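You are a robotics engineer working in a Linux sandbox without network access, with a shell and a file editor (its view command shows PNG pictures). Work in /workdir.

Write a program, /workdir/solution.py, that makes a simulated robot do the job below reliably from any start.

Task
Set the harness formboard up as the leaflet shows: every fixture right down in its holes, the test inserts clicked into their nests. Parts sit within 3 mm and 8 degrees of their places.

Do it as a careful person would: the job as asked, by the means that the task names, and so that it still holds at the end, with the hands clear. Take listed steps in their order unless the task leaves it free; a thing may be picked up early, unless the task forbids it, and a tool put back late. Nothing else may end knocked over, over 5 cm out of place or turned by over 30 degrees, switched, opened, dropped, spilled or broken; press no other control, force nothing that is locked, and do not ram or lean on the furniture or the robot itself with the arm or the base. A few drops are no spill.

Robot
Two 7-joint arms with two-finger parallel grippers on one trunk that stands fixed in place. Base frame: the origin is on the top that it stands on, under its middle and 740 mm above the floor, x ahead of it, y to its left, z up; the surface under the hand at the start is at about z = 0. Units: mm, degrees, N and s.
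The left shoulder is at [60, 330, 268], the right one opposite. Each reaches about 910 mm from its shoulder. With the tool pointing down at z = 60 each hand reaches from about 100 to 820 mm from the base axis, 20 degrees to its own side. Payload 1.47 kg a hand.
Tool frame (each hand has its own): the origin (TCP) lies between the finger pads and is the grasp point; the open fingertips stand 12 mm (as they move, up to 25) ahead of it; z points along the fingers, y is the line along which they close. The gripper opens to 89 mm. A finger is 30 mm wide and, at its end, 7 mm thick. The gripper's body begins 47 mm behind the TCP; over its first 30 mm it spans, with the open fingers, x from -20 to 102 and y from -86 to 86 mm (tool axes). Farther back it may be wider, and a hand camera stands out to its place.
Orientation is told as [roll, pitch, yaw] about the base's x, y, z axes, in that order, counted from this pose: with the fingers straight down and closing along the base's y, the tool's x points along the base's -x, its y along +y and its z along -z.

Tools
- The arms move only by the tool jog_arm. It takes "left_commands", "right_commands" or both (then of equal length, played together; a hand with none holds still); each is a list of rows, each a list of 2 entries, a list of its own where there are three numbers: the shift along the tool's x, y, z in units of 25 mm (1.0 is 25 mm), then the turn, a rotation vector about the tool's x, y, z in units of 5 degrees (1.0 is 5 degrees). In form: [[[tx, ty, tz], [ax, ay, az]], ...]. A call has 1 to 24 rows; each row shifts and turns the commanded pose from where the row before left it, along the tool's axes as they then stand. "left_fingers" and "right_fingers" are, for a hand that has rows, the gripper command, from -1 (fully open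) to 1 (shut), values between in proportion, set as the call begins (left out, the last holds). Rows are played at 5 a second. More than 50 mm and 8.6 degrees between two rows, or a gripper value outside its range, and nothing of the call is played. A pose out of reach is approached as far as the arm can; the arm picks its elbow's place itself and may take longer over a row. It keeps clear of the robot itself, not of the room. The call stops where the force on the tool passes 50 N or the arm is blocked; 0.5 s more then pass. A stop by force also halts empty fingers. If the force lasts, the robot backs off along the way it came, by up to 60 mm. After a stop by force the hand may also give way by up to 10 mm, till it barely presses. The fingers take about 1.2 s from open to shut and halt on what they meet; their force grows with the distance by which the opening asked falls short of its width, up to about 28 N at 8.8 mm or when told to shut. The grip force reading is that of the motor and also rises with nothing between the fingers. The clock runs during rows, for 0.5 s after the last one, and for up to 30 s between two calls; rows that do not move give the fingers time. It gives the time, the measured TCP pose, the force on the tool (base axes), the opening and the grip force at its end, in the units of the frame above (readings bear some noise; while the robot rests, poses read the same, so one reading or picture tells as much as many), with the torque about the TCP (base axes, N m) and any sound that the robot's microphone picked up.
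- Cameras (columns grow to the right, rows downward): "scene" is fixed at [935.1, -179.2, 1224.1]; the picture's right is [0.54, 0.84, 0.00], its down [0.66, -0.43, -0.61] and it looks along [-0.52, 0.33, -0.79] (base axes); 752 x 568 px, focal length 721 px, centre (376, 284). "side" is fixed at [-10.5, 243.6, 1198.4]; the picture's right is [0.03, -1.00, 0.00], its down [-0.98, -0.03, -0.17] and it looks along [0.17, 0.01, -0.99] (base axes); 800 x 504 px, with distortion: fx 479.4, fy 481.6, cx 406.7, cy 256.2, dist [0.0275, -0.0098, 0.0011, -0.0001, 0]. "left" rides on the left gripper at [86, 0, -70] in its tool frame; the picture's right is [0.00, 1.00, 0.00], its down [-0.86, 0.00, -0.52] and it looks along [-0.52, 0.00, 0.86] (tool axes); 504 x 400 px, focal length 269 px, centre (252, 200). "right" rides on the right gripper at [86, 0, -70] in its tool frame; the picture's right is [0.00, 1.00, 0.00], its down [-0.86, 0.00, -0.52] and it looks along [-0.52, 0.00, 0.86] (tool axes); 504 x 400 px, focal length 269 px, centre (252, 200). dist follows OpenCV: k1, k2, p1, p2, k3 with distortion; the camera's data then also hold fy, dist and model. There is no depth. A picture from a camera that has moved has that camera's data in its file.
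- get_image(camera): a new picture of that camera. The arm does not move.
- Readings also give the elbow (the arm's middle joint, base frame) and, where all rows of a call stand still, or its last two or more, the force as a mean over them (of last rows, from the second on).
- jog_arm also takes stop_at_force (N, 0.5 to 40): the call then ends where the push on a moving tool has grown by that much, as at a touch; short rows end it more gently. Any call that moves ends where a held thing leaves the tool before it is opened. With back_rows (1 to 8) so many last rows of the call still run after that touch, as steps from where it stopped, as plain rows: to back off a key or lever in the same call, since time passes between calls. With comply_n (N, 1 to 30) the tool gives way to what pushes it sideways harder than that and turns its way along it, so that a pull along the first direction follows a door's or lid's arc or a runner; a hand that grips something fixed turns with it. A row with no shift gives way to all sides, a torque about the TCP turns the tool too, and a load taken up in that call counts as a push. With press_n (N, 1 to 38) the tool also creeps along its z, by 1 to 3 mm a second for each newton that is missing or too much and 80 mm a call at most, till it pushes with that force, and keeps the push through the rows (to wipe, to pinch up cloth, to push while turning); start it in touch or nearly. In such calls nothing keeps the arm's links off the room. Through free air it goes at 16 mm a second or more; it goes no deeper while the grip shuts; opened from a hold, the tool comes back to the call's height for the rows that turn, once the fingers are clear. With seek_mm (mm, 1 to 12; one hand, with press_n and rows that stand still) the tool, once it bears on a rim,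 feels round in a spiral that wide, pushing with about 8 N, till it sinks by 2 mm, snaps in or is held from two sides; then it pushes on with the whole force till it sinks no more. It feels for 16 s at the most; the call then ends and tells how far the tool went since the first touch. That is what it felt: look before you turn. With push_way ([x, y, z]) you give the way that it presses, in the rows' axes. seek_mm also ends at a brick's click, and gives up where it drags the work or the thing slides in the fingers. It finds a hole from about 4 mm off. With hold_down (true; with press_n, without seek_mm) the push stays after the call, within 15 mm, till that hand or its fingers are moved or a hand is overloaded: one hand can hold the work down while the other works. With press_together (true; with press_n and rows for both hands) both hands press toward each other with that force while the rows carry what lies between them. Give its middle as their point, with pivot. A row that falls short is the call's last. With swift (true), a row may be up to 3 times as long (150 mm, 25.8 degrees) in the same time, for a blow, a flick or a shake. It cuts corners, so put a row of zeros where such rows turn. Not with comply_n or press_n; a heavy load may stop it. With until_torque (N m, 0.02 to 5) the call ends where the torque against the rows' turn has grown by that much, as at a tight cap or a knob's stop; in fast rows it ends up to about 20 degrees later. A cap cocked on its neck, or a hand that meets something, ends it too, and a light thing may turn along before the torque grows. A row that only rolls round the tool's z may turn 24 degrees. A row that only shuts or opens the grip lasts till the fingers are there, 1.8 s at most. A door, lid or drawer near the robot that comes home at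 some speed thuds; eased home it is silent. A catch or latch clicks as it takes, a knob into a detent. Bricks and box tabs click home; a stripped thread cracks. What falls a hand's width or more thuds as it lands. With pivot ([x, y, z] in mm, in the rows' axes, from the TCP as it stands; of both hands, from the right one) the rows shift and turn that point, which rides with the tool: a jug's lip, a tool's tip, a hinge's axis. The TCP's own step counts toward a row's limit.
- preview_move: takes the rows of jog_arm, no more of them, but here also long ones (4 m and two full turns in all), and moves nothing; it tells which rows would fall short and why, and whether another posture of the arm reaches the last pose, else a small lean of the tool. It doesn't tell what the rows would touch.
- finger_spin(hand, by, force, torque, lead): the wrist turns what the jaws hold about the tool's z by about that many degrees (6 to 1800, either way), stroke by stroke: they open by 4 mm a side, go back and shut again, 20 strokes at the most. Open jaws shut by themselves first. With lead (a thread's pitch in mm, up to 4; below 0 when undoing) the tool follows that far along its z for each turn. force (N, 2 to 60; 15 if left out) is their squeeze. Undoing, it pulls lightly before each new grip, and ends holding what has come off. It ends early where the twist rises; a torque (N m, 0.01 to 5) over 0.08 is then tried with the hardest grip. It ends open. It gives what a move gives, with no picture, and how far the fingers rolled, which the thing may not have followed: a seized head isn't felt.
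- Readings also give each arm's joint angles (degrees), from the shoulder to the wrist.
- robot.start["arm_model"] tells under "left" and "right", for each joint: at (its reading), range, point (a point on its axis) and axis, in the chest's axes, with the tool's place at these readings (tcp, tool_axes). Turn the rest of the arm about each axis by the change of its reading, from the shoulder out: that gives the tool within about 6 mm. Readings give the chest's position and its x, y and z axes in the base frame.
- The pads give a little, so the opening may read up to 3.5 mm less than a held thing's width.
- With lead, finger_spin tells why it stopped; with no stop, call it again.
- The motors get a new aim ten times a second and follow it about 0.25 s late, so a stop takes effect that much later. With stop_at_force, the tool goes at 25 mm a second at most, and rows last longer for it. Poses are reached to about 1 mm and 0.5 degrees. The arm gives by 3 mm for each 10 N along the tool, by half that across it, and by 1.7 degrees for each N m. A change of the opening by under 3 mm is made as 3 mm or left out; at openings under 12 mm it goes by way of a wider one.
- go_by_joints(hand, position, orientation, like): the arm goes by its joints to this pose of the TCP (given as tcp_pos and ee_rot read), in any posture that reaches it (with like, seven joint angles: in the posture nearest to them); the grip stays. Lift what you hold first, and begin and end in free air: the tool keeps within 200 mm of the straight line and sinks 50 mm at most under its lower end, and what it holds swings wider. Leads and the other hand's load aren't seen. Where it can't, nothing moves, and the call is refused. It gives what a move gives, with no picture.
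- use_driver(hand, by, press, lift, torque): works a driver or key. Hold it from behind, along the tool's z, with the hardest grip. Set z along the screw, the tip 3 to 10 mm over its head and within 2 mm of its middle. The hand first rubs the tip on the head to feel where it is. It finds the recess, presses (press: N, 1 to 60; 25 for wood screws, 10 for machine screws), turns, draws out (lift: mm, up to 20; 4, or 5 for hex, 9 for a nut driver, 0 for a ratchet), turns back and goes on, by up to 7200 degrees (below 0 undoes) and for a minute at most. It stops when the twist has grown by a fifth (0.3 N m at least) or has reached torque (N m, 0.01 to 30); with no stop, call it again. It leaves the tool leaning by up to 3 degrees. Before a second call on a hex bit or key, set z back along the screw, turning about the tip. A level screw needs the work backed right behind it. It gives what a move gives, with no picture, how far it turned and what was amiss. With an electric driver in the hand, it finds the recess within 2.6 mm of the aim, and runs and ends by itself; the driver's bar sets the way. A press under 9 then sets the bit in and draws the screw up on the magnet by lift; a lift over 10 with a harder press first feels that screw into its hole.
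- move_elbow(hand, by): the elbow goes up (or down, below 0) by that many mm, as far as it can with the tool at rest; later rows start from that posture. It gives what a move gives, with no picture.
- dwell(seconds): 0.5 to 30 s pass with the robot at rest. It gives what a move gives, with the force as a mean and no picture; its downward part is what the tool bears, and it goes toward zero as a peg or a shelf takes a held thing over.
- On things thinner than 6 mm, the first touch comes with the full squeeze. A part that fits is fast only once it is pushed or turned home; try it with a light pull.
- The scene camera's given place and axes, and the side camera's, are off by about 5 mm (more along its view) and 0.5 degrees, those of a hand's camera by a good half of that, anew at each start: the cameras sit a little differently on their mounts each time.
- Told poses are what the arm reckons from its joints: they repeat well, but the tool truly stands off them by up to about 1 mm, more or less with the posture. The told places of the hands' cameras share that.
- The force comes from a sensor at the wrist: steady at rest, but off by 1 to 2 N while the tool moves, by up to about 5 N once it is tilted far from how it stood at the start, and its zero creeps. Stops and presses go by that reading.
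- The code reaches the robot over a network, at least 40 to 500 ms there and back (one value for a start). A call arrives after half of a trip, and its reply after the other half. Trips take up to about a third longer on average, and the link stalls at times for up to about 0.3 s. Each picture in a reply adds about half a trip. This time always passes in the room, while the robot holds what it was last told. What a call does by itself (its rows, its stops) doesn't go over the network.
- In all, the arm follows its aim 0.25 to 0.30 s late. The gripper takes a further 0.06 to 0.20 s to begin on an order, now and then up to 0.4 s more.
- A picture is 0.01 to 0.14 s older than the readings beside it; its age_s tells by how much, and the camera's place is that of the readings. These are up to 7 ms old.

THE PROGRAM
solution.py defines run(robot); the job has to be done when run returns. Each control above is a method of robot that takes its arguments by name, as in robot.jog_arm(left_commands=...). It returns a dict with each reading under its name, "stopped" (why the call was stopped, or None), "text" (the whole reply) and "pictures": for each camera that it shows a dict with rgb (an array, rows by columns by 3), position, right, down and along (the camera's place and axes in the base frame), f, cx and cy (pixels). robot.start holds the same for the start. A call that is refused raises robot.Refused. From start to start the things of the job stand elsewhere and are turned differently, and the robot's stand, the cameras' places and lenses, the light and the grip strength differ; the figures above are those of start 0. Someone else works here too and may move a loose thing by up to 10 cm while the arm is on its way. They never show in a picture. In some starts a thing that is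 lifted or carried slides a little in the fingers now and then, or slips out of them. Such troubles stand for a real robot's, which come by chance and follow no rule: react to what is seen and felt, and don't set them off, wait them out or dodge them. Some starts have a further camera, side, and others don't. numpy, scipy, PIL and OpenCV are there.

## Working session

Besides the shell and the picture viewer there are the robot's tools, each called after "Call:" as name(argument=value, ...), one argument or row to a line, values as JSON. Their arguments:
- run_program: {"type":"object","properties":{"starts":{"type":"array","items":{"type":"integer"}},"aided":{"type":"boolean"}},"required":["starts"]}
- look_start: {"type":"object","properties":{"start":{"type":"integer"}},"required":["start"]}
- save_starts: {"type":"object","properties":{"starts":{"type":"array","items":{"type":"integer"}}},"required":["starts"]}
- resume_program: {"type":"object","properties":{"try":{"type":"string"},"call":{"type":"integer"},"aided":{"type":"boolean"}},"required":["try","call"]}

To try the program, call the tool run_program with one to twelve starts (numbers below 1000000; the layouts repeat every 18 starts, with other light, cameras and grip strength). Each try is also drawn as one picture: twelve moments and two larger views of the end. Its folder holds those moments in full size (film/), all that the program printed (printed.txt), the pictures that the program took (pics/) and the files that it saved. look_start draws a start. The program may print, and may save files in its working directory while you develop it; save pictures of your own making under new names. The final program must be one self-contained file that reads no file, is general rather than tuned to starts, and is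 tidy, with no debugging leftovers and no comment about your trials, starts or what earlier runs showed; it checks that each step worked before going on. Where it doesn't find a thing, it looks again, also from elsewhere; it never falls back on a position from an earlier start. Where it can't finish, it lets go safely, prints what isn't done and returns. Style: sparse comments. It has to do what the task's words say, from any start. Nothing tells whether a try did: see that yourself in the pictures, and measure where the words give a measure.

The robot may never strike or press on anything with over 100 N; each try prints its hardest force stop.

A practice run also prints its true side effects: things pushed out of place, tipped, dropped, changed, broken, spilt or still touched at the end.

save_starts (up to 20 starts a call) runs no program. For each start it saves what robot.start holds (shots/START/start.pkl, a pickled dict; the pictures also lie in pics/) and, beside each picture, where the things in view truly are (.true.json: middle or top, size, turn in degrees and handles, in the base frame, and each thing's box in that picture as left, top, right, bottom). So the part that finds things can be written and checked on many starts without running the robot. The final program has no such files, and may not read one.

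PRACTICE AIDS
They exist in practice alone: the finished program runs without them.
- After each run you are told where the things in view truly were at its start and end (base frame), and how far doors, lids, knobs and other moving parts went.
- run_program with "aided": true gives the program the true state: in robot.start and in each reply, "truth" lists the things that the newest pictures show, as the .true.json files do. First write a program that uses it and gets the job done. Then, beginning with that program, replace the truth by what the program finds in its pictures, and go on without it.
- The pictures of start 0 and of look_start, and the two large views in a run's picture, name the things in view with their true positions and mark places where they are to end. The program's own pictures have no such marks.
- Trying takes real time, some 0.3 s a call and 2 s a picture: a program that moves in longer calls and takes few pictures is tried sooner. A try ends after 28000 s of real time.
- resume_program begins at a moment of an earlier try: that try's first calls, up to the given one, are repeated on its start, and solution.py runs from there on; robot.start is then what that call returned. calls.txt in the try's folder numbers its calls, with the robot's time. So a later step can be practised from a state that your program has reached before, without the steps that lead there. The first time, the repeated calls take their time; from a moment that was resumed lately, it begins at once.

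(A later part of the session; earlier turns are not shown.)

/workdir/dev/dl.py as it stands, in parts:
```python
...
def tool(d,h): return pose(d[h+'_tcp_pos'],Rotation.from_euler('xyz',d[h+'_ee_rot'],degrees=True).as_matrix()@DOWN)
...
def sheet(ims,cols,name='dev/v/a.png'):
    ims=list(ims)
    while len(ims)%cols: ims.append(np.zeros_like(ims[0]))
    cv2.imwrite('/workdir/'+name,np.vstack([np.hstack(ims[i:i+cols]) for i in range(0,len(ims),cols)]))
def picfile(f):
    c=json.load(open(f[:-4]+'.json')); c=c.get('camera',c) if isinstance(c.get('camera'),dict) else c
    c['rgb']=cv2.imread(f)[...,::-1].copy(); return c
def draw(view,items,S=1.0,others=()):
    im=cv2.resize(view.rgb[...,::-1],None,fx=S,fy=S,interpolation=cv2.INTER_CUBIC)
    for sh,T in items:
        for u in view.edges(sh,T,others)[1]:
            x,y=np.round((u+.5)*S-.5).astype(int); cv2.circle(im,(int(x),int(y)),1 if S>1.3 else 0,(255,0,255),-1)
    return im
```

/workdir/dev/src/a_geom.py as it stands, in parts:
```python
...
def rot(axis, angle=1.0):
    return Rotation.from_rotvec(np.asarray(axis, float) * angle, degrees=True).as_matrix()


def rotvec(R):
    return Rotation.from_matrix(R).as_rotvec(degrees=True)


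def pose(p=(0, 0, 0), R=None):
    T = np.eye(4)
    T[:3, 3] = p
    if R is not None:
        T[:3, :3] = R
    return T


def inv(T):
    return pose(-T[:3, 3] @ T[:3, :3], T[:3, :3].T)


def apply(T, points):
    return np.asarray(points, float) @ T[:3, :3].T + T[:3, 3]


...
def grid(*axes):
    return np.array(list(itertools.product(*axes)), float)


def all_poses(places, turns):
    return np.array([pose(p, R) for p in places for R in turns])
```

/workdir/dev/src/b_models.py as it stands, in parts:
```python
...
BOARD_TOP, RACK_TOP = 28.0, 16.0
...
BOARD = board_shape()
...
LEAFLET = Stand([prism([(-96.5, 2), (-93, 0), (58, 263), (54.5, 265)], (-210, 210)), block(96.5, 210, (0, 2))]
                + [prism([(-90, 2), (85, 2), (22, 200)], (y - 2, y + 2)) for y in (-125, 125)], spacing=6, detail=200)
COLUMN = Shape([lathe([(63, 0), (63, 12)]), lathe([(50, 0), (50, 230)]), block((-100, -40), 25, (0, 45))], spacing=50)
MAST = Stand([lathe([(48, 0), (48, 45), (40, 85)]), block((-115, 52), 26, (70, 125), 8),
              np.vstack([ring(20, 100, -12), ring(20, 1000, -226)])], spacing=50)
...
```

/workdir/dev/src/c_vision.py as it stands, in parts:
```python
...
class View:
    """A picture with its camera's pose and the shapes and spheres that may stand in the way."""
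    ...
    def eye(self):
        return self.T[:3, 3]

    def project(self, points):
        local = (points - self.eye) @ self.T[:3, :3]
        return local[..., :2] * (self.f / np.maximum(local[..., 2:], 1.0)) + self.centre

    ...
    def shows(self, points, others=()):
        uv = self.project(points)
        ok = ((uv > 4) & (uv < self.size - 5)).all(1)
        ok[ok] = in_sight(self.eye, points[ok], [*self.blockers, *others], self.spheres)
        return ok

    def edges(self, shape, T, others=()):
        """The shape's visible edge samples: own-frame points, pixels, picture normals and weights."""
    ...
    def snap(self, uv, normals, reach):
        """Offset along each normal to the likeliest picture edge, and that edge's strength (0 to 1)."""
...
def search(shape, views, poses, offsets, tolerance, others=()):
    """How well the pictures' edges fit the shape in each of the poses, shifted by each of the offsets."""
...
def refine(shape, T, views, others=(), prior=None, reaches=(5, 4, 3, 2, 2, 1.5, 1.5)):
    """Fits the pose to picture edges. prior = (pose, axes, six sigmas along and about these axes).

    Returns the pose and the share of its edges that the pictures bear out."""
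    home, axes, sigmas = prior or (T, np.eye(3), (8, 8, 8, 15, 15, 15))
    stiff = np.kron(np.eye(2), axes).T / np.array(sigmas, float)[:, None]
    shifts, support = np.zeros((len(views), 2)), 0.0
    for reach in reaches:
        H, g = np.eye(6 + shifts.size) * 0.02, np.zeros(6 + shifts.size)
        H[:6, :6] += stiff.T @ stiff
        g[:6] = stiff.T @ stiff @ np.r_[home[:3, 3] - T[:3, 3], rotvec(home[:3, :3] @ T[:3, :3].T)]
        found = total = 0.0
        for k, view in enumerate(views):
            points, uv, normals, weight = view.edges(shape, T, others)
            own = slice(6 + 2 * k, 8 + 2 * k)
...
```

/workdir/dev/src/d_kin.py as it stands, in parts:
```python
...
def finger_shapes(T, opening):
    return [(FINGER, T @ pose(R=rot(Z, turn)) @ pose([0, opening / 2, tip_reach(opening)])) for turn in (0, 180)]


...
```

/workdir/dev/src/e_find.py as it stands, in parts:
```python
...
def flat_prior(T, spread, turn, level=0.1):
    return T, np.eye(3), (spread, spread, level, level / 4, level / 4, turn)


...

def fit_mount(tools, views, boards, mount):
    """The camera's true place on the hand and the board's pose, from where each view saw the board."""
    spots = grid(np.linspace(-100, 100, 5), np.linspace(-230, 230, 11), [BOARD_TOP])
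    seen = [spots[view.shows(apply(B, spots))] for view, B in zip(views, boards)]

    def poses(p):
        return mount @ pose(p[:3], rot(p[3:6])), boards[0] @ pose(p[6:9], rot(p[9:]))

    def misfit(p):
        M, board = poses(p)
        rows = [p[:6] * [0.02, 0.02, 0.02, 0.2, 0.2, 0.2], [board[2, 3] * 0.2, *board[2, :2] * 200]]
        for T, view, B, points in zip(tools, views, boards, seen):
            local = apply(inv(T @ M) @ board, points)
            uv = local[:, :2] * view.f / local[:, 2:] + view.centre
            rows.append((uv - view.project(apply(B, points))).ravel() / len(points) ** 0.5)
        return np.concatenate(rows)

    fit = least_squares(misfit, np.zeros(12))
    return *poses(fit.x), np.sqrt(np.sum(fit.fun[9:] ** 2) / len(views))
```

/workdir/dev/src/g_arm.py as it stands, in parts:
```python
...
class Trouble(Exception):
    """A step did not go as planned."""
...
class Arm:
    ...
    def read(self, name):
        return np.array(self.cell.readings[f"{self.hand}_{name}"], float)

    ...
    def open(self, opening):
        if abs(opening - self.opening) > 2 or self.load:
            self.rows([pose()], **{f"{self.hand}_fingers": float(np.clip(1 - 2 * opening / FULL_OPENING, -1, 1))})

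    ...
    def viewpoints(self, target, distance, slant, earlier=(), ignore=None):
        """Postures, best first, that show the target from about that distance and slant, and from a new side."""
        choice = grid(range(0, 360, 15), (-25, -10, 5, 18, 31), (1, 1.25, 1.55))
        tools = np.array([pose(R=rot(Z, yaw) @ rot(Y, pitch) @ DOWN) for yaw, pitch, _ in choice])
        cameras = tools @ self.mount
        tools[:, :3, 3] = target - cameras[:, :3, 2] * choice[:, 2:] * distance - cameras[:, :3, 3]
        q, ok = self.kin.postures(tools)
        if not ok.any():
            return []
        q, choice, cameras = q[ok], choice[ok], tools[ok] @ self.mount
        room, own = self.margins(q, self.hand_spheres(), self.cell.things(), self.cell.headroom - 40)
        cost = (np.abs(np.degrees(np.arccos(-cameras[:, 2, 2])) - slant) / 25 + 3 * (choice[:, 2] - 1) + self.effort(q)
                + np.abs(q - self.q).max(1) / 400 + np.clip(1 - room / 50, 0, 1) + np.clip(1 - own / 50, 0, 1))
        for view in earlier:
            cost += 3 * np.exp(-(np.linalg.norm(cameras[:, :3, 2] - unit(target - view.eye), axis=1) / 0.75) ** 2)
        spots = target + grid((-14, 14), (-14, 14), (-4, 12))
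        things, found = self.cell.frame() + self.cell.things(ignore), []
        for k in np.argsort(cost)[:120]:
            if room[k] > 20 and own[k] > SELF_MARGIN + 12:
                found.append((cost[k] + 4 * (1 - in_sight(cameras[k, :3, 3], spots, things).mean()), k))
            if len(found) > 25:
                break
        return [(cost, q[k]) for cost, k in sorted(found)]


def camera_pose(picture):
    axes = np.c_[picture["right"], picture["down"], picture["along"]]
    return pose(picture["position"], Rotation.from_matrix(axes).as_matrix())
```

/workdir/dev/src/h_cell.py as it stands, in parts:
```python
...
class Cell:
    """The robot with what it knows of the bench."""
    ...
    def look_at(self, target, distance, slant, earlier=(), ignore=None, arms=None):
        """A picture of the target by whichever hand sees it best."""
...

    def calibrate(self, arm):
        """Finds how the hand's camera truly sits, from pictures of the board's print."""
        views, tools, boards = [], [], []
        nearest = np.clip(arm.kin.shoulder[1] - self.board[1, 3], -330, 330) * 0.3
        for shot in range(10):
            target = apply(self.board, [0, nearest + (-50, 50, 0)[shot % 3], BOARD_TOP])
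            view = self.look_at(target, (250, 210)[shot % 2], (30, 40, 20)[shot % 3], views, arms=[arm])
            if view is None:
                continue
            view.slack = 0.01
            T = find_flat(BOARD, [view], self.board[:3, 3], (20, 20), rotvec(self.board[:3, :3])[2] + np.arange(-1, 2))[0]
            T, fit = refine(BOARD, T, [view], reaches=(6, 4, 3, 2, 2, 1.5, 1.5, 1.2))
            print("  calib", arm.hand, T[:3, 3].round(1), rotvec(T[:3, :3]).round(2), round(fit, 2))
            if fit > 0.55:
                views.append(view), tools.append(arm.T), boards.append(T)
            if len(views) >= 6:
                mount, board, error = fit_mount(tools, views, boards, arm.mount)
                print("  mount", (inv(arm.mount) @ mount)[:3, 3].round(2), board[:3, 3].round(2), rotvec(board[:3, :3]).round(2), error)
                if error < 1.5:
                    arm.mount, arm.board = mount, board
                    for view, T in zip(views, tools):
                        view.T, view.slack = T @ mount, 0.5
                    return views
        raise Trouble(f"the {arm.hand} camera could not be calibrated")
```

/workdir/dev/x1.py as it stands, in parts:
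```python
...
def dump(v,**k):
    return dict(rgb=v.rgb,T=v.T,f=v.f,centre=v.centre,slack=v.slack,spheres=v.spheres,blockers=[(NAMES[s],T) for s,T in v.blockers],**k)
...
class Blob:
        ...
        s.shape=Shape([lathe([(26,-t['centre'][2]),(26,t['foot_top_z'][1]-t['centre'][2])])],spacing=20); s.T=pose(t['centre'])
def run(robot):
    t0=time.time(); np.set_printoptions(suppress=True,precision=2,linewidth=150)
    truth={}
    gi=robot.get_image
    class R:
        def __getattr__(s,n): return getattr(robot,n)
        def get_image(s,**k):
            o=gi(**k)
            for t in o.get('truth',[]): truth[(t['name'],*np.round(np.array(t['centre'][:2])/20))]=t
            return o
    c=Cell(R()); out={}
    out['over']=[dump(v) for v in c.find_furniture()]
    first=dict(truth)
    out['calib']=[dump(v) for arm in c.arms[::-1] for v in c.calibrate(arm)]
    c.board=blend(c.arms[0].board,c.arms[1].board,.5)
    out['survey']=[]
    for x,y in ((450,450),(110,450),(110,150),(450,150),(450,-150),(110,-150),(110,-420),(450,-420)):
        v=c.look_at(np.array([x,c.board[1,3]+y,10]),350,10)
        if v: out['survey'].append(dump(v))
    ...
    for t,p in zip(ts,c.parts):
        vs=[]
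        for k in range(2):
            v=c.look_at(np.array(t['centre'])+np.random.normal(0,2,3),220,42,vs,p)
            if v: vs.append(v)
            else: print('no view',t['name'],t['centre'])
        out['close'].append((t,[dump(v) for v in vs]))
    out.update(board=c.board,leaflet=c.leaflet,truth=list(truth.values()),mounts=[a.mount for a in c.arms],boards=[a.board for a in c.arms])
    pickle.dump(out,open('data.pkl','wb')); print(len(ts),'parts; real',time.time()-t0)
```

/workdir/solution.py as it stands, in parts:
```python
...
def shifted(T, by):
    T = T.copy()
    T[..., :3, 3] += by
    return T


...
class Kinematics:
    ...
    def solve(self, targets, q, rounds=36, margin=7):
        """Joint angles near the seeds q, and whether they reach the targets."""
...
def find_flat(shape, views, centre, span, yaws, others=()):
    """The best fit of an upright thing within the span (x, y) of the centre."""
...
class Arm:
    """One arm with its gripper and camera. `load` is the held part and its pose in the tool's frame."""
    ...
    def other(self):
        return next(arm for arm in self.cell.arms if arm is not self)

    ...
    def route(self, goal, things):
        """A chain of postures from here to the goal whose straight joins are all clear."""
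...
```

```bash
cd /workdir && python - <<'E'
import re
p='dev/src/e_find.py'; s=open(p).read()
i=s.index('def fit_mount')
s=s[:i]+'''def spot_board(view, guess, span):
    """The board's pose in one picture, searched within the span of a guess."""
    steps = np.arange(-span, span + 1, 3.0)
    poses = all_poses(guess[:3, 3] + grid(steps, steps, (-4, 0, 4) if span else [0]), [guess[:3, :3]])
    order = np.argsort(-search(BOARD, [view], poses, np.zeros((1, 3)), 2)[:, 0])
    fits = [refine(BOARD, T, [view], prior=(T, np.eye(3), (5, 5, 5, 1, 1, 1))) for T in poses[order[:3]]]
    return max(fits, key=lambda fit: fit[1])


def fit_mount(tools, views, boards, mount, board):
    """The camera's true place on the hand and the board's pose, from where each view saw the board.

    Also returns each view's misfit in pixels."""
    spots = grid(np.linspace(-100, 100, 5), np.linspace(-230, 230, 11), [BOARD_TOP])
    seen = [spots[view.shows(apply(B, spots))] for view, B in zip(views, boards)]

    def poses(p):
        return mount @ pose(p[:3], rot(p[3:6])), board @ pose(p[6:9], rot(p[9:]))

    def errors(p):
        M, B = poses(p)
        for T, view, found, points in zip(tools, views, boards, seen):
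            local = apply(inv(T @ M) @ B, points)
            uv = local[:, :2] * view.f / local[:, 2:] + view.centre
            yield (uv - view.project(apply(found, points))).ravel() / len(points) ** 0.5

    def misfit(p):
        B = poses(p)[1]
        robust = [e / (1 + e @ e) ** 0.25 for e in errors(p)]
        return np.concatenate([p[:3] * 0.05, p[3:6] * 0.4, [B[2, 3] * 0.4], B[2, :2] * 200, *robust])

    best = least_squares(misfit, np.zeros(12)).x
    return *poses(best), np.array([np.linalg.norm(e) for e in errors(best)])


def calibrate_camera(tools, views, mount, board):
    """Fits the mount and the board; the views take the new mount. Returns them and which views agree."""
    told, fits = mount, [(None, 0)] * len(views)
    for span in (12, 0, 0):
        for k, view in enumerate(views):
            carried = None if fits[k][0] is None else (tools[k] @ mount @ inv(view.T) @ fits[k][0], fits[k][1])
            view.T, view.slack = tools[k] @ mount, 0.01
            fits[k] = max(filter(None, [spot_board(view, board, span), carried]), key=lambda fit: fit[1])
        good = np.flatnonzero([fit > 0.6 for _, fit in fits])
        if len(good) < 4:
            return told, board, []
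        chosen = [[items[k] for k in good] for items in (tools, views, [T for T, _ in fits])]
        mount, board, errors = fit_mount(*chosen, told, board)
        print([round(f, 2) for _, f in fits], errors, (inv(told) @ mount)[:3, 3], rotvec((inv(told) @ mount)[:3, :3]), board[:3, 3], rotvec(board[:3, :3]))
    for view, T in zip(views, tools):
        view.T, view.slack = T @ mount, 0.5
    return mount, board, [views[k] for k in good[errors < 1.2]]
'''
open(p,'w').write(s)
E
cat > /tmp/t1.py <<'E'
exec(open('/workdir/dev/dl.py').read())
st=pickle.load(open('/workdir/shots/13/start.pkl','rb'))
mount=inv(tool(st,'right'))@camera_pose(st['pictures']['right'])
fs=sorted(glob.glob('/workdir/runs/012_start13/pics/*_right.png'))[2:]
fr=[(MAST,pose()),(COLUMN,pose([60,330,0])),(COLUMN,pose([60,-330,0])),(LEAFLET,pose([572,-259,0]))]
for sel in (slice(0,10),slice(0,6),slice(4,10)):
    views=[];tools=[]
    for f in fs[sel]:
        p=picfile(f); T=camera_pose(p); tools.append(T@inv(mount)); views.append(View(p,T,finger_shapes(tools[-1],88.8)+fr))
    t=time.time()
    m,b,good=calibrate_camera(tools,views,mount,pose([320.1,-202,0.3])); print(len(good),time.time()-t)
sheet([draw(v,[(BOARD,b)]) for v in views],3)
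E
python /tmp/t1.py
```

```text
[np.float64(0.94), np.float64(0.92), np.float64(0.93), np.float64(0.83), np.float64(0.83), np.float64(0.69), np.float64(0.93), np.float64(0.87), np.float64(0.83), np.float64(0.89)] [0.43 0.13 0.48 0.16 0.32 5.7  0.44 0.32 1.87 0.69] [ 1.15  0.93 -1.59] [ 0.27  0.06 -0.11] [ 324.85 -199.75    0.81] [ 0.02 -0.    0.13]
[np.float64(0.94), np.float64(0.93), np.float64(0.93), np.float64(0.83), np.float64(0.83), np.float64(0.79), np.float64(0.94), np.float64(0.87), np.float64(0.85), np.float64(0.89)] [0.33 0.14 0.35 0.17 0.28 0.12 0.35 0.49 0.27 0.6 ] [ 1.09  0.59 -1.1 ] [ 0.24  0.06 -0.12] [ 324.85 -199.77    0.52] [0.02 0.   0.15]
[np.float64(0.94), np.float64(0.93), np.float64(0.93), np.float64(0.83), np.float64(0.83), np.float64(0.79), np.float64(0.94), np.float64(0.87), np.float64(0.85), np.float64(0.89)] [0.34 0.14 0.35 0.19 0.27 0.12 0.35 0.48 0.27 0.6 ] [ 1.09  0.59 -1.11] [ 0.24  0.06 -0.12] [ 324.85 -199.77    0.52] [0.02 0.   0.16]
10 5.330782651901245
[np.float64(0.94), np.float64(0.92), np.float64(0.93), np.float64(0.83), np.float64(0.83), np.float64(0.69)] [0.44 0.13 0.38 0.23 0.08 5.56] [ 1.6   0.75 -1.39] [ 0.26 -0.02 -0.01] [ 324.92 -199.61    0.73] [ 0.   -0.01  0.  ]
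[np.float64(0.94), np.float64(0.93), np.float64(0.93), np.float64(0.83), np.float64(0.83), np.float64(0.79)] [0.23 0.2  0.27 0.19 0.15 0.13] [ 0.92  0.39 -0.86] [ 0.23  0.11 -0.15] [ 324.8  -199.7     0.34] [ 0.01 -0.    0.21]
[np.float64(0.94), np.float64(0.93), np.float64(0.93), np.float64(0.83), np.float64(0.83), np.float64(0.79)] [0.23 0.19 0.28 0.18 0.15 0.13] [ 0.92  0.4  -0.86] [ 0.23  0.11 -0.15] [ 324.8  -199.7     0.35] [ 0.01 -0.    0.21]
6 3.0843608379364014
[np.float64(0.83), np.float64(0.69), np.float64(0.93), np.float64(0.87), np.float64(0.83), np.float64(0.89)] [0.53 5.31 0.68 0.22 1.65 0.79] [ 1.37  0.77 -1.82] [ 0.3   0.   -0.07] [ 324.84 -199.74    0.38] [0.02 0.   0.06]
[np.float64(0.83), np.float64(0.79), np.float64(0.94), np.float64(0.87), np.float64(0.85), np.float64(0.89)] [0.42 0.2  0.39 0.38 0.23 0.47] [ 1.35  0.36 -1.05] [ 0.22 -0.01 -0.06] [ 324.89 -199.81    0.24] [0.02 0.   0.07]
[np.float64(0.83), np.float64(0.79), np.float64(0.94), np.float64(0.87), np.float64(0.85), np.float64(0.89)] [0.42 0.2  0.39 0.38 0.23 0.47] [ 1.35  0.36 -1.05] [ 0.22 -0.01 -0.06] [ 324.89 -199.81    0.24] [0.02 0.   0.07]
6 3.3905413150787354
```

```bash
cd /workdir && python - <<'E'
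p='dev/src/e_find.py'; s=open(p).read()
i=s.index('        print([round(f, 2)'); j=s.index('\n',i)
s=s[:i]+s[j+1:]
open(p,'w').write(s)
p='dev/src/g_arm.py'; s=open(p).read()
s=s.replace("cost = (np.abs(np.degrees(np.arccos(-cameras[:, 2, 2])) - slant) / 25 + 3","cost = (((np.degrees(np.arccos(-cameras[:, 2, 2])) - slant) / 18) ** 2 + 3")
open(p,'w').write(s)
p='dev/src/h_cell.py'; s=open(p).read()
i=s.index('    def calibrate(self, arm)')
s=s[:i]+'''    def calibrate(self, arm):
        """Finds how the hand's camera truly sits, from pictures of the board's print."""
        views, tools = [], []
        nearest = np.clip(arm.kin.shoulder[1] - self.board[1, 3], -330, 330) * 0.3
        for shot in range(11):
            target = apply(self.board, [0, nearest + (-50, 50, 0)[shot % 3], BOARD_TOP])
            view = self.look_at(target, (270, 220)[shot % 2], (25, 38, 15)[shot % 3], views, arms=[arm])
            if view:
                views.append(view)
                tools.append(arm.T)
            if view and len(views) >= 6:
                mount, board, agreeing = calibrate_camera(tools, views, arm.mount, self.board)
                print("  mount", (inv(arm.mount) @ mount)[:3, 3].round(2), board[:3, 3].round(2), rotvec(board[:3, :3]).round(2), len(agreeing))
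                if len(agreeing) >= 5:
                    arm.mount, arm.board = mount, board
                    return views
        raise Trouble(f"the {arm.hand} camera could not be calibrated")
'''
open(p,'w').write(s)
p='dev/x1.py'; s=open(p).read()
s=s.replace("def run(robot):\n    t0=time.time();","def run(robot):\n    out={}\n    try: collect(robot,out)\n    finally: pickle.dump(out,open('data.pkl','wb'))\ndef collect(robot,out):\n    t0=time.time();").replace("c=Cell(R()); out={}","c=Cell(R())").replace("pickle.dump(out,open('data.pkl','wb')); print","print")
open(p,'w').write(s)
E
cat dev/src/[a-y]_*.py dev/x1.py > solution.py; python -c "import ast;ast.parse(open('/workdir/solution.py').read())"; cat shots/0/pics/000_scene.true.json | head -60
```

```text
{"time_s": 0.0, "things": [{"name": "orange routing fork", "centre": [17.0, 569.0, 32.0], "size": [16.0, 38.0, 63.0], "yaw": 115.0, "tilt": 0, "foot_top_z": [0.0, 63.0], "box": [423, 196, 440, 221]}, {"name": "orange routing fork", "centre": [513.0, 686.0, 32.0], "size": [16.0, 38.0, 63.0], "yaw": 14.0, "tilt": 0, "foot_top_z": [0.0, 63.0], "box": [613, 323, 633, 351]}, {"name": "blue routing fork", "centre": [345.0, 742.0, 32.0], "size": [16.0, 30.0, 63.0], "yaw": 178.0, "tilt": 0, "foot_top_z": [0.0, 63.0], "box": [576, 259, 594, 282]}, {"name": "blue routing fork", "centre": [522.0, 528.0, 32.0], "size": [16.0, 30.0, 63.0], "yaw": 164.0, "tilt": 0, "foot_top_z": [0.0, 63.0], "box": [556, 366, 576, 387]}, {"name": "blue routing fork", "centre": [112.0, 655.0, 32.0], "size": [16.0, 30.0, 63.0], "yaw": -179.0, "tilt": 0, "foot_top_z": [0.0, 63.0], "box": [479, 208, 493, 231]}, {"name": "blue routing fork", "centre": [231.0, 788.0, 32.0], "size": [16.0, 30.0, 63.0], "yaw": -168.0, "tilt": 0, "foot_top_z": [0.0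, 63.0], "box": [558, 217, 573, 242]}, {"name": "corner post", "centre": [367.0, 510.0, 29.0], "size": [19.0, 19.0, 58.0], "yaw": 129.0, "tilt": 0, "foot_top_z": [0.0, 58.0], "box": [502, 316, 512, 335]}, {"name": "corner sleeve", "centre": [431.0, -59.0, 13.0], "size": [27.0, 26.0, 26.0], "yaw": 53.0, "tilt": 0, "foot_top_z": [0.0, 26.0], "box": [263, 489, 281, 510]}, {"name": "corner post", "centre": [132.0, 768.0, 29.0], "size": [19.0, 19.0, 58.0], "yaw": 127.0, "tilt": 0, "foot_top_z": [0.0, 58.0], "box": [525, 197, 535, 217]}, {"name": "corner sleeve", "centre": [252.0, -152.0, 29.0], "size": [27.0, 26.0, 26.0], "yaw": -58.0, "tilt": 0, "foot_top_z": [16.0, 42.0], "box": [170, 431, 189, 452]}, {"name": "red connector nest", "centre": [300.0, -75.0, 20.0], "size": [48.0, 40.0, 32.0], "yaw": -90.0, "tilt": 0, "foot_top_z": [4.0, 36.0], "box": [213, 424, 248, 459]}, {"name": "green connector nest", "centre": [132.0, -127.0, 15.0], "size": [48.0, 40.0, 32.0], "yaw": 86.0, "tilt": 35, "foot_top_z": [-10.0, 39.0], "box": [152, 374, 183, 400]}, {"name": "yellow connector nest", "centre": [245.0, -75.0, 20.0], "size": [48.0, 40.0, 32.0], "yaw": -90.0, "tilt": 0, "foot_top_z": [4.0, 36.0], "box": [200, 402, 235, 435]}, {"name": "test insert", "centre": [345.0, -227.0, 11.0], "size": [22.0, 28.0, 30.0], "yaw": 78.0, "tilt": 90, "foot_top_z": [0.0, 22.0], "box": [151, 497, 173, 522]}, {"name": "test insert", "centre": [143.0, -229.0, 11.0], "size": [22.0, 28.0, 30.0], "yaw": -178.0, "tilt": 90, "foot_top_z": [0.0, 22.0], "box": [108, 408, 131, 433]}, {"name": "test insert", "centre": [213.0, -249.0, 11.0], "size": [22.0, 28.0, 30.0], "yaw": -123.0, "tilt": 90, "foot_top_z": [0.0, 22.0], "box": [111, 445, 134, 465]}]}
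```

Call:
run_program(
  starts=[13,1],
  aided=true,
)

```text
start 13: the program ran to its end; ended at 356 s after 202 calls; force stops 0; side effects: none; picture: runs/013_start13/film.png
truly, at the start (base frame, mm): orange routing fork middle [91.0, 53.0, 32.0], turned -150.0 degrees; orange routing fork middle [351.0, 316.0, 32.0], turned 55.0 degrees; blue routing fork middle [381.0, 66.0, 32.0], turned -113.0 degrees; blue routing fork middle [389.0, 303.0, 8.0], turned -86.0 degrees; blue routing fork middle [77.0, 155.0, 8.0], turned 5.0 degrees; blue routing fork middle [508.0, 11.0, 32.0], turned -166.0 degrees; corner post middle [154.0, 161.0, 9.0], turned 103.0 degrees; corner sleeve middle [163.0, -442.0, 13.0], turned 66.0 degrees; corner post middle [245.0, 264.0, 29.0], turned 120.0 degrees; corner sleeve middle [455.0, -627.0, 13.0], turned -165.0 degrees; red connector nest middle [350.0, -525.0, 20.0], turned -90.0 degrees; green connector nest middle [176.0, -561.0, 16.0], turned -49.0 degrees; yellow connector nest middle [295.0, -525.0, 20.0], turned -90.0 degrees; test insert middle [368.0, -704.0, 11.0], turned 44.0 degrees; test insert middle [153.0, -641.0, 11.0], turned -27.0 degrees; test insert middle [264.0, -674.0, 11.0], turned 99.0 degrees
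truly, at the end (base frame, mm): orange routing fork middle [91.0, 53.0, 32.0], turned -150.0 degrees; orange routing fork middle [351.0, 316.0, 32.0], turned 55.0 degrees; blue routing fork middle [381.0, 66.0, 32.0], turned -113.0 degrees; blue routing fork middle [389.0, 303.0, 8.0], turned -86.0 degrees; blue routing fork middle [77.0, 155.0, 8.0], turned 5.0 degrees; blue routing fork middle [508.0, 11.0, 32.0], turned -166.0 degrees; corner post middle [154.0, 161.0, 9.0], turned 103.0 degrees; corner sleeve middle [163.0, -442.0, 13.0], turned 66.0 degrees; corner post middle [245.0, 264.0, 29.0], turned 120.0 degrees; corner sleeve middle [455.0, -627.0, 13.0], turned -165.0 degrees; red connector nest middle [350.0, -525.0, 20.0], turned -90.0 degrees; green connector nest middle [176.0, -561.0, 16.0], turned -49.0 degrees; yellow connector nest middle [295.0, -525.0, 20.0], turned -90.0 degrees; test insert middle [368.0, -704.0, 11.0], turned 44.0 degrees; test insert middle [153.0, -641.0, 11.0], turned -27.0 degrees; test insert middle [264.0, -674.0, 11.0], turned 99.0 degrees
furniture [ 316.59 -202.66    0.27] 0.8772305742589632 [ 572.83 -261.82    0.13] 0.7393421799453662
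  mount [ 2.01  0.25 -1.29] [ 324.79 -199.81    0.58] [-0.04 -0.01 -0.05] 6
  mount [ 1.8  -0.38  3.14] [ 324.81 -200.21    0.25] [-0.02 -0.04 -0.25] 6
16 parts; real 273.2232084274292

start 1: the program ran to its end; ended at 399 s after 231 calls; force stops 0; side effects: none; picture: runs/013_start1/film.png
truly, at the start (base frame, mm): orange routing fork middle [207.0, 594.0, 32.0], turned 85.0 degrees; orange routing fork middle [124.0, 399.0, 32.0], turned 123.0 degrees; blue routing fork middle [49.0, 418.0, 32.0], turned -94.0 degrees; blue routing fork middle [379.0, 361.0, 8.0], turned -179.0 degrees; blue routing fork middle [95.0, 207.0, 32.0], turned 63.0 degrees; blue routing fork middle [569.0, 463.0, 32.0], turned -136.0 degrees; corner post middle [163.0, 547.0, 9.0], turned 88.0 degrees; corner sleeve middle [317.0, -367.0, 13.0], turned -105.0 degrees; corner post middle [400.0, 591.0, 29.0], turned 88.0 degrees; corner sleeve middle [459.0, -159.0, 13.0], turned 97.0 degrees; red connector nest middle [350.0, -225.0, 20.0], turned -90.0 degrees; green connector nest middle [24.0, -133.0, 16.0], turned -84.0 degrees; yellow connector nest middle [255.0, -166.0, 15.0], turned -179.0 degrees; test insert middle [391.0, -311.0, 27.0], turned 62.0 degrees; test insert middle [188.0, -294.0, 11.0], turned 98.0 degrees; test insert middle [258.0, -296.0, 27.0], turned 38.0 degrees
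truly, at the end (base frame, mm): orange routing fork middle [207.0, 594.0, 32.0], turned 85.0 degrees; orange routing fork middle [124.0, 399.0, 32.0], turned 123.0 degrees; blue routing fork middle [49.0, 418.0, 32.0], turned -94.0 degrees; blue routing fork middle [379.0, 361.0, 8.0], turned -179.0 degrees; blue routing fork middle [95.0, 207.0, 32.0], turned 63.0 degrees; blue routing fork middle [569.0, 463.0, 32.0], turned -136.0 degrees; corner post middle [163.0, 547.0, 9.0], turned 88.0 degrees; corner sleeve middle [317.0, -367.0, 13.0], turned -105.0 degrees; corner post middle [400.0, 591.0, 29.0], turned 88.0 degrees; corner sleeve middle [459.0, -159.0, 13.0], turned 97.0 degrees; red connector nest middle [350.0, -225.0, 20.0], turned -90.0 degrees; green connector nest middle [24.0, -133.0, 16.0], turned -84.0 degrees; yellow connector nest middle [255.0, -166.0, 15.0], turned -179.0 degrees; test insert middle [391.0, -311.0, 27.0], turned 62.0 degrees; test insert middle [188.0, -294.0, 11.0], turned 98.0 degrees; test insert middle [258.0, -296.0, 27.0], turned 38.0 degrees
furniture [338.69  99.12   0.27] 0.7335280379223338 [606.83 217.64   0.17] 0.6611605101015521
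  mount [-2.97  1.44 -2.75] [325.12  99.55   0.07] [-0.08 -0.   -0.27] 5
  mount [-1.02  3.34 -2.75] [325.91  98.51   0.46] [ 0.03 -0.07  0.3 ] 1
  mount [-0.29  4.92 -4.51] [325.5   98.56   0.5 ] [-0.01 -0.07  0.2 ] 2
  mount [-1.3   3.65 -2.21] [325.78  99.03   0.15] [-0.   -0.07  0.26] 0
  mount [-0.23  2.3   3.87] [325.11 100.68   0.54] [ 0.01 -0.    0.01] 8
another viewpoint: no clear way for the arm
another viewpoint: no clear way for the arm
another viewpoint: no clear way for the arm
another viewpoint: no clear way for the arm
another viewpoint: no clear way for the arm
another viewpoint: no clear way for the arm
16 parts; real 347.61827063560486
```

```bash
cd /workdir && cat >> dev/dl.py <<'E'
def undump(d):
    v=View(dict(rgb=d['rgb'],f=d['f'],cx=d['centre'][0]+.5,cy=d['centre'][1]+.5),d['T'],[(globals()[n],T) for n,T in d['blockers']],d['spheres'],d['slack']); return v
def data(n):
    return pickle.load(open(sorted(glob.glob(f'/workdir/runs/*_start{n}/data.pkl'))[-1],'rb'))
E
cat > /tmp/t2.py <<'E'
exec(open('/workdir/dev/dl.py').read())
d=data(1); vs=[undump(v) for v in d['over']]
B=pose([338.69,99.12,0.27])
ims=[draw(v,[(BOARD,B)],1.0 if k==0 else 1.42) for k,v in enumerate(vs)]
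ims=[cv2.copyMakeBorder(i,0,568-i.shape[0],0,752-i.shape[1],0) for i in ims]
sheet(ims,2)
print(refine(BOARD,pose([325,100,0]),vs,[(LEAFLET,d['leaflet'])],flat_prior(pose([325,100,0]),10,2)))
print([len(v) for t,v in d['close']])
E
python /tmp/t2.py
```

```text
(array([[  1.  ,   0.  ,   0.  , 336.08],
       [ -0.  ,   1.  ,  -0.  ,  98.44],
       [ -0.  ,   0.  ,   1.  ,   0.13],
       [  0.  ,   0.  ,   0.  ,   1.  ]]), np.float64(0.78263739578313))
[2, 2, 2, 2, 2, 2, 2, 2, 2, 2, 2, 2, 2, 2, 2, 2]
```

View /workdir/dev/v/a.png

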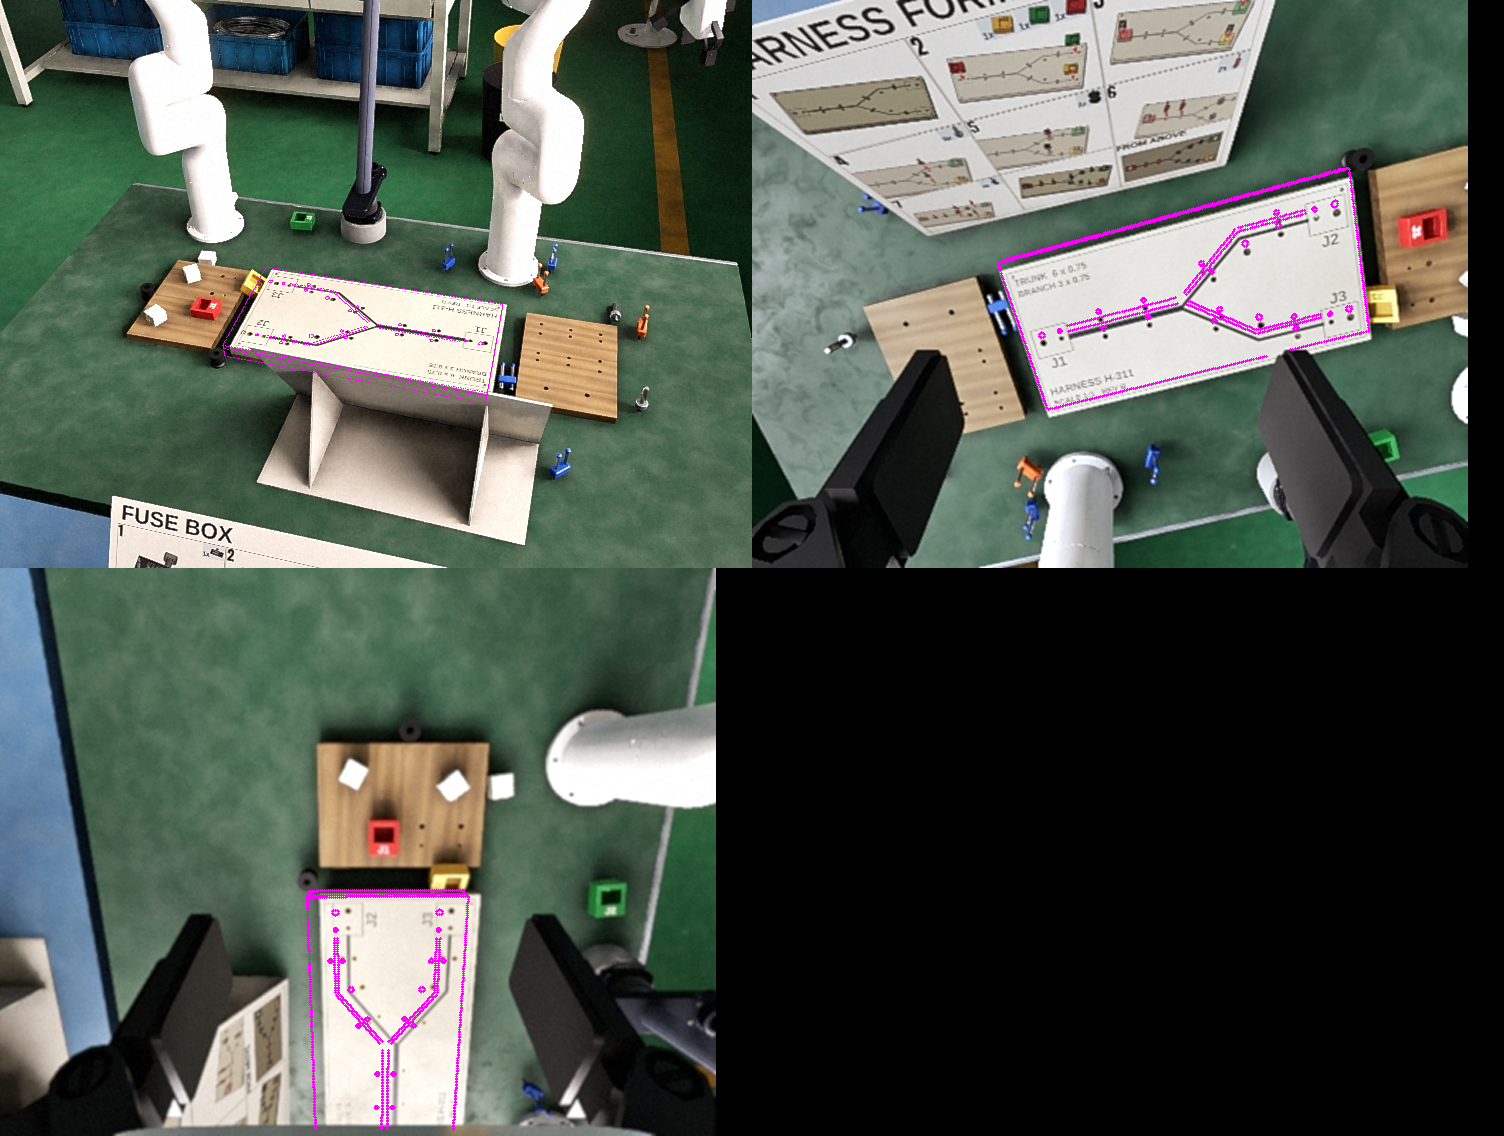

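```bash
cd /workdir && python - <<'E'
p='dev/src/c_vision.py'; s=open(p).read()
i=s.index('    shifts, support = np.zeros((len(views), 2))')
s=s[:i]+'''    shifts, support = np.zeros((len(views), 3)), 0.0
    firm = np.repeat([view.slack ** -2 for view in views], 3)
    for reach in reaches:
        H, g = np.diag(np.r_[np.zeros(6), firm] + 0.01), np.r_[np.zeros(6), -firm * shifts.ravel()]
        H[:6, :6] += stiff.T @ stiff
        g[:6] = stiff.T @ stiff @ np.r_[home[:3, 3] - T[:3, 3], rotvec(home[:3, :3] @ T[:3, :3].T)]
        found = total = 0.0
        for k, view in enumerate(views):
            seen = shifted(T, shifts[k])
            points, uv, normals, weight = view.edges(shape, seen, others)
            if len(uv) < 3:
                continue
            offset, strength = view.snap(uv, normals, reach)
            world = apply(seen, points)
            local = (world - view.eye) @ view.T[:3, :3]
            pull = np.c_[normals, -np.sum(normals * local[:, :2], 1) / local[:, 2]] * view.f / local[:, 2:]
            pull = pull @ view.T[:3, :3].T
            J = np.zeros((len(uv), len(g)))
            J[:, :3], J[:, 3:6] = pull, np.radians(np.cross(world - seen[:3, 3], pull))
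            J[:, 6 + 3 * k:9 + 3 * k] = pull
            w = 2 * weight * strength / (1 + (offset / (0.35 * reach)) ** 2)
            H += J.T @ (J * w[:, None])
            g += J.T @ (w * offset)
            found += np.sum(weight * strength * np.exp(-(offset / 1.2) ** 2))
            total += weight.sum()
        step = np.linalg.solve(H, g)
        T = pose(T[:3, 3] + step[:3], rot(step[3:6]) @ T[:3, :3])
        shifts += step[6:].reshape(-1, 3)
        support = found / max(total, 12)
    return T, support
'''
open(p,'w').write(s)
E
cat > /tmp/t2.py <<'E'
exec(open('/workdir/dev/dl.py').read())
for n in (1,13):
    d=data(n); vs=[undump(v) for v in d['over']]
    board, fit = find_flat(BOARD, vs, np.array([300, 0, 0]), (120, 440), range(-8, 9, 2)); print(board[:3,3],fit,d['board'][:3,3])
    leaflet, f2 = find_flat(LEAFLET, vs, board[:3, 3] + [300, 0, 0], (120, 240), range(-20, 21, 2)); print(leaflet[:3,3],rotvec(leaflet[:3,:3]),f2,[t for t in d['truth'] if 'leaf' in t['name']])
E
python /tmp/t2.py;  cat dev/src/[a-y]_*.py dev/x1.py > solution.py
```

```text
[324.78 101.55  -0.  ] 0.7341862839307229 [325.11 100.11   0.31]
[602.1  216.29  -0.  ] [ 0.04  0.01 -1.92] 0.7130614150663658 []
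[ 325.44 -202.13    0.  ] 0.6669560815086163 [ 324.8  -200.01    0.42]
[ 576.38 -260.02    0.01] [ 0.03 -0.02  5.08] 0.7357911003620341 []
```

```bash
cd /workdir && python - <<'E'
p='dev/x1.py'; s=open(p).read()
s=s.replace("    c=Cell(R())\n","""    c=Cell(R()); route=Arm.route; out['noway']=[]
    def rec(s,goal,things):
        try: return route(s,goal,things)
        except Trouble: out['noway'].append((s.hand,s.q,goal,s.other.q)); raise
    Arm.route=rec
""")
open(p,'w').write(s)
E
cat dev/src/[a-y]_*.py dev/x1.py > solution.py
```

```text
(no output)
```

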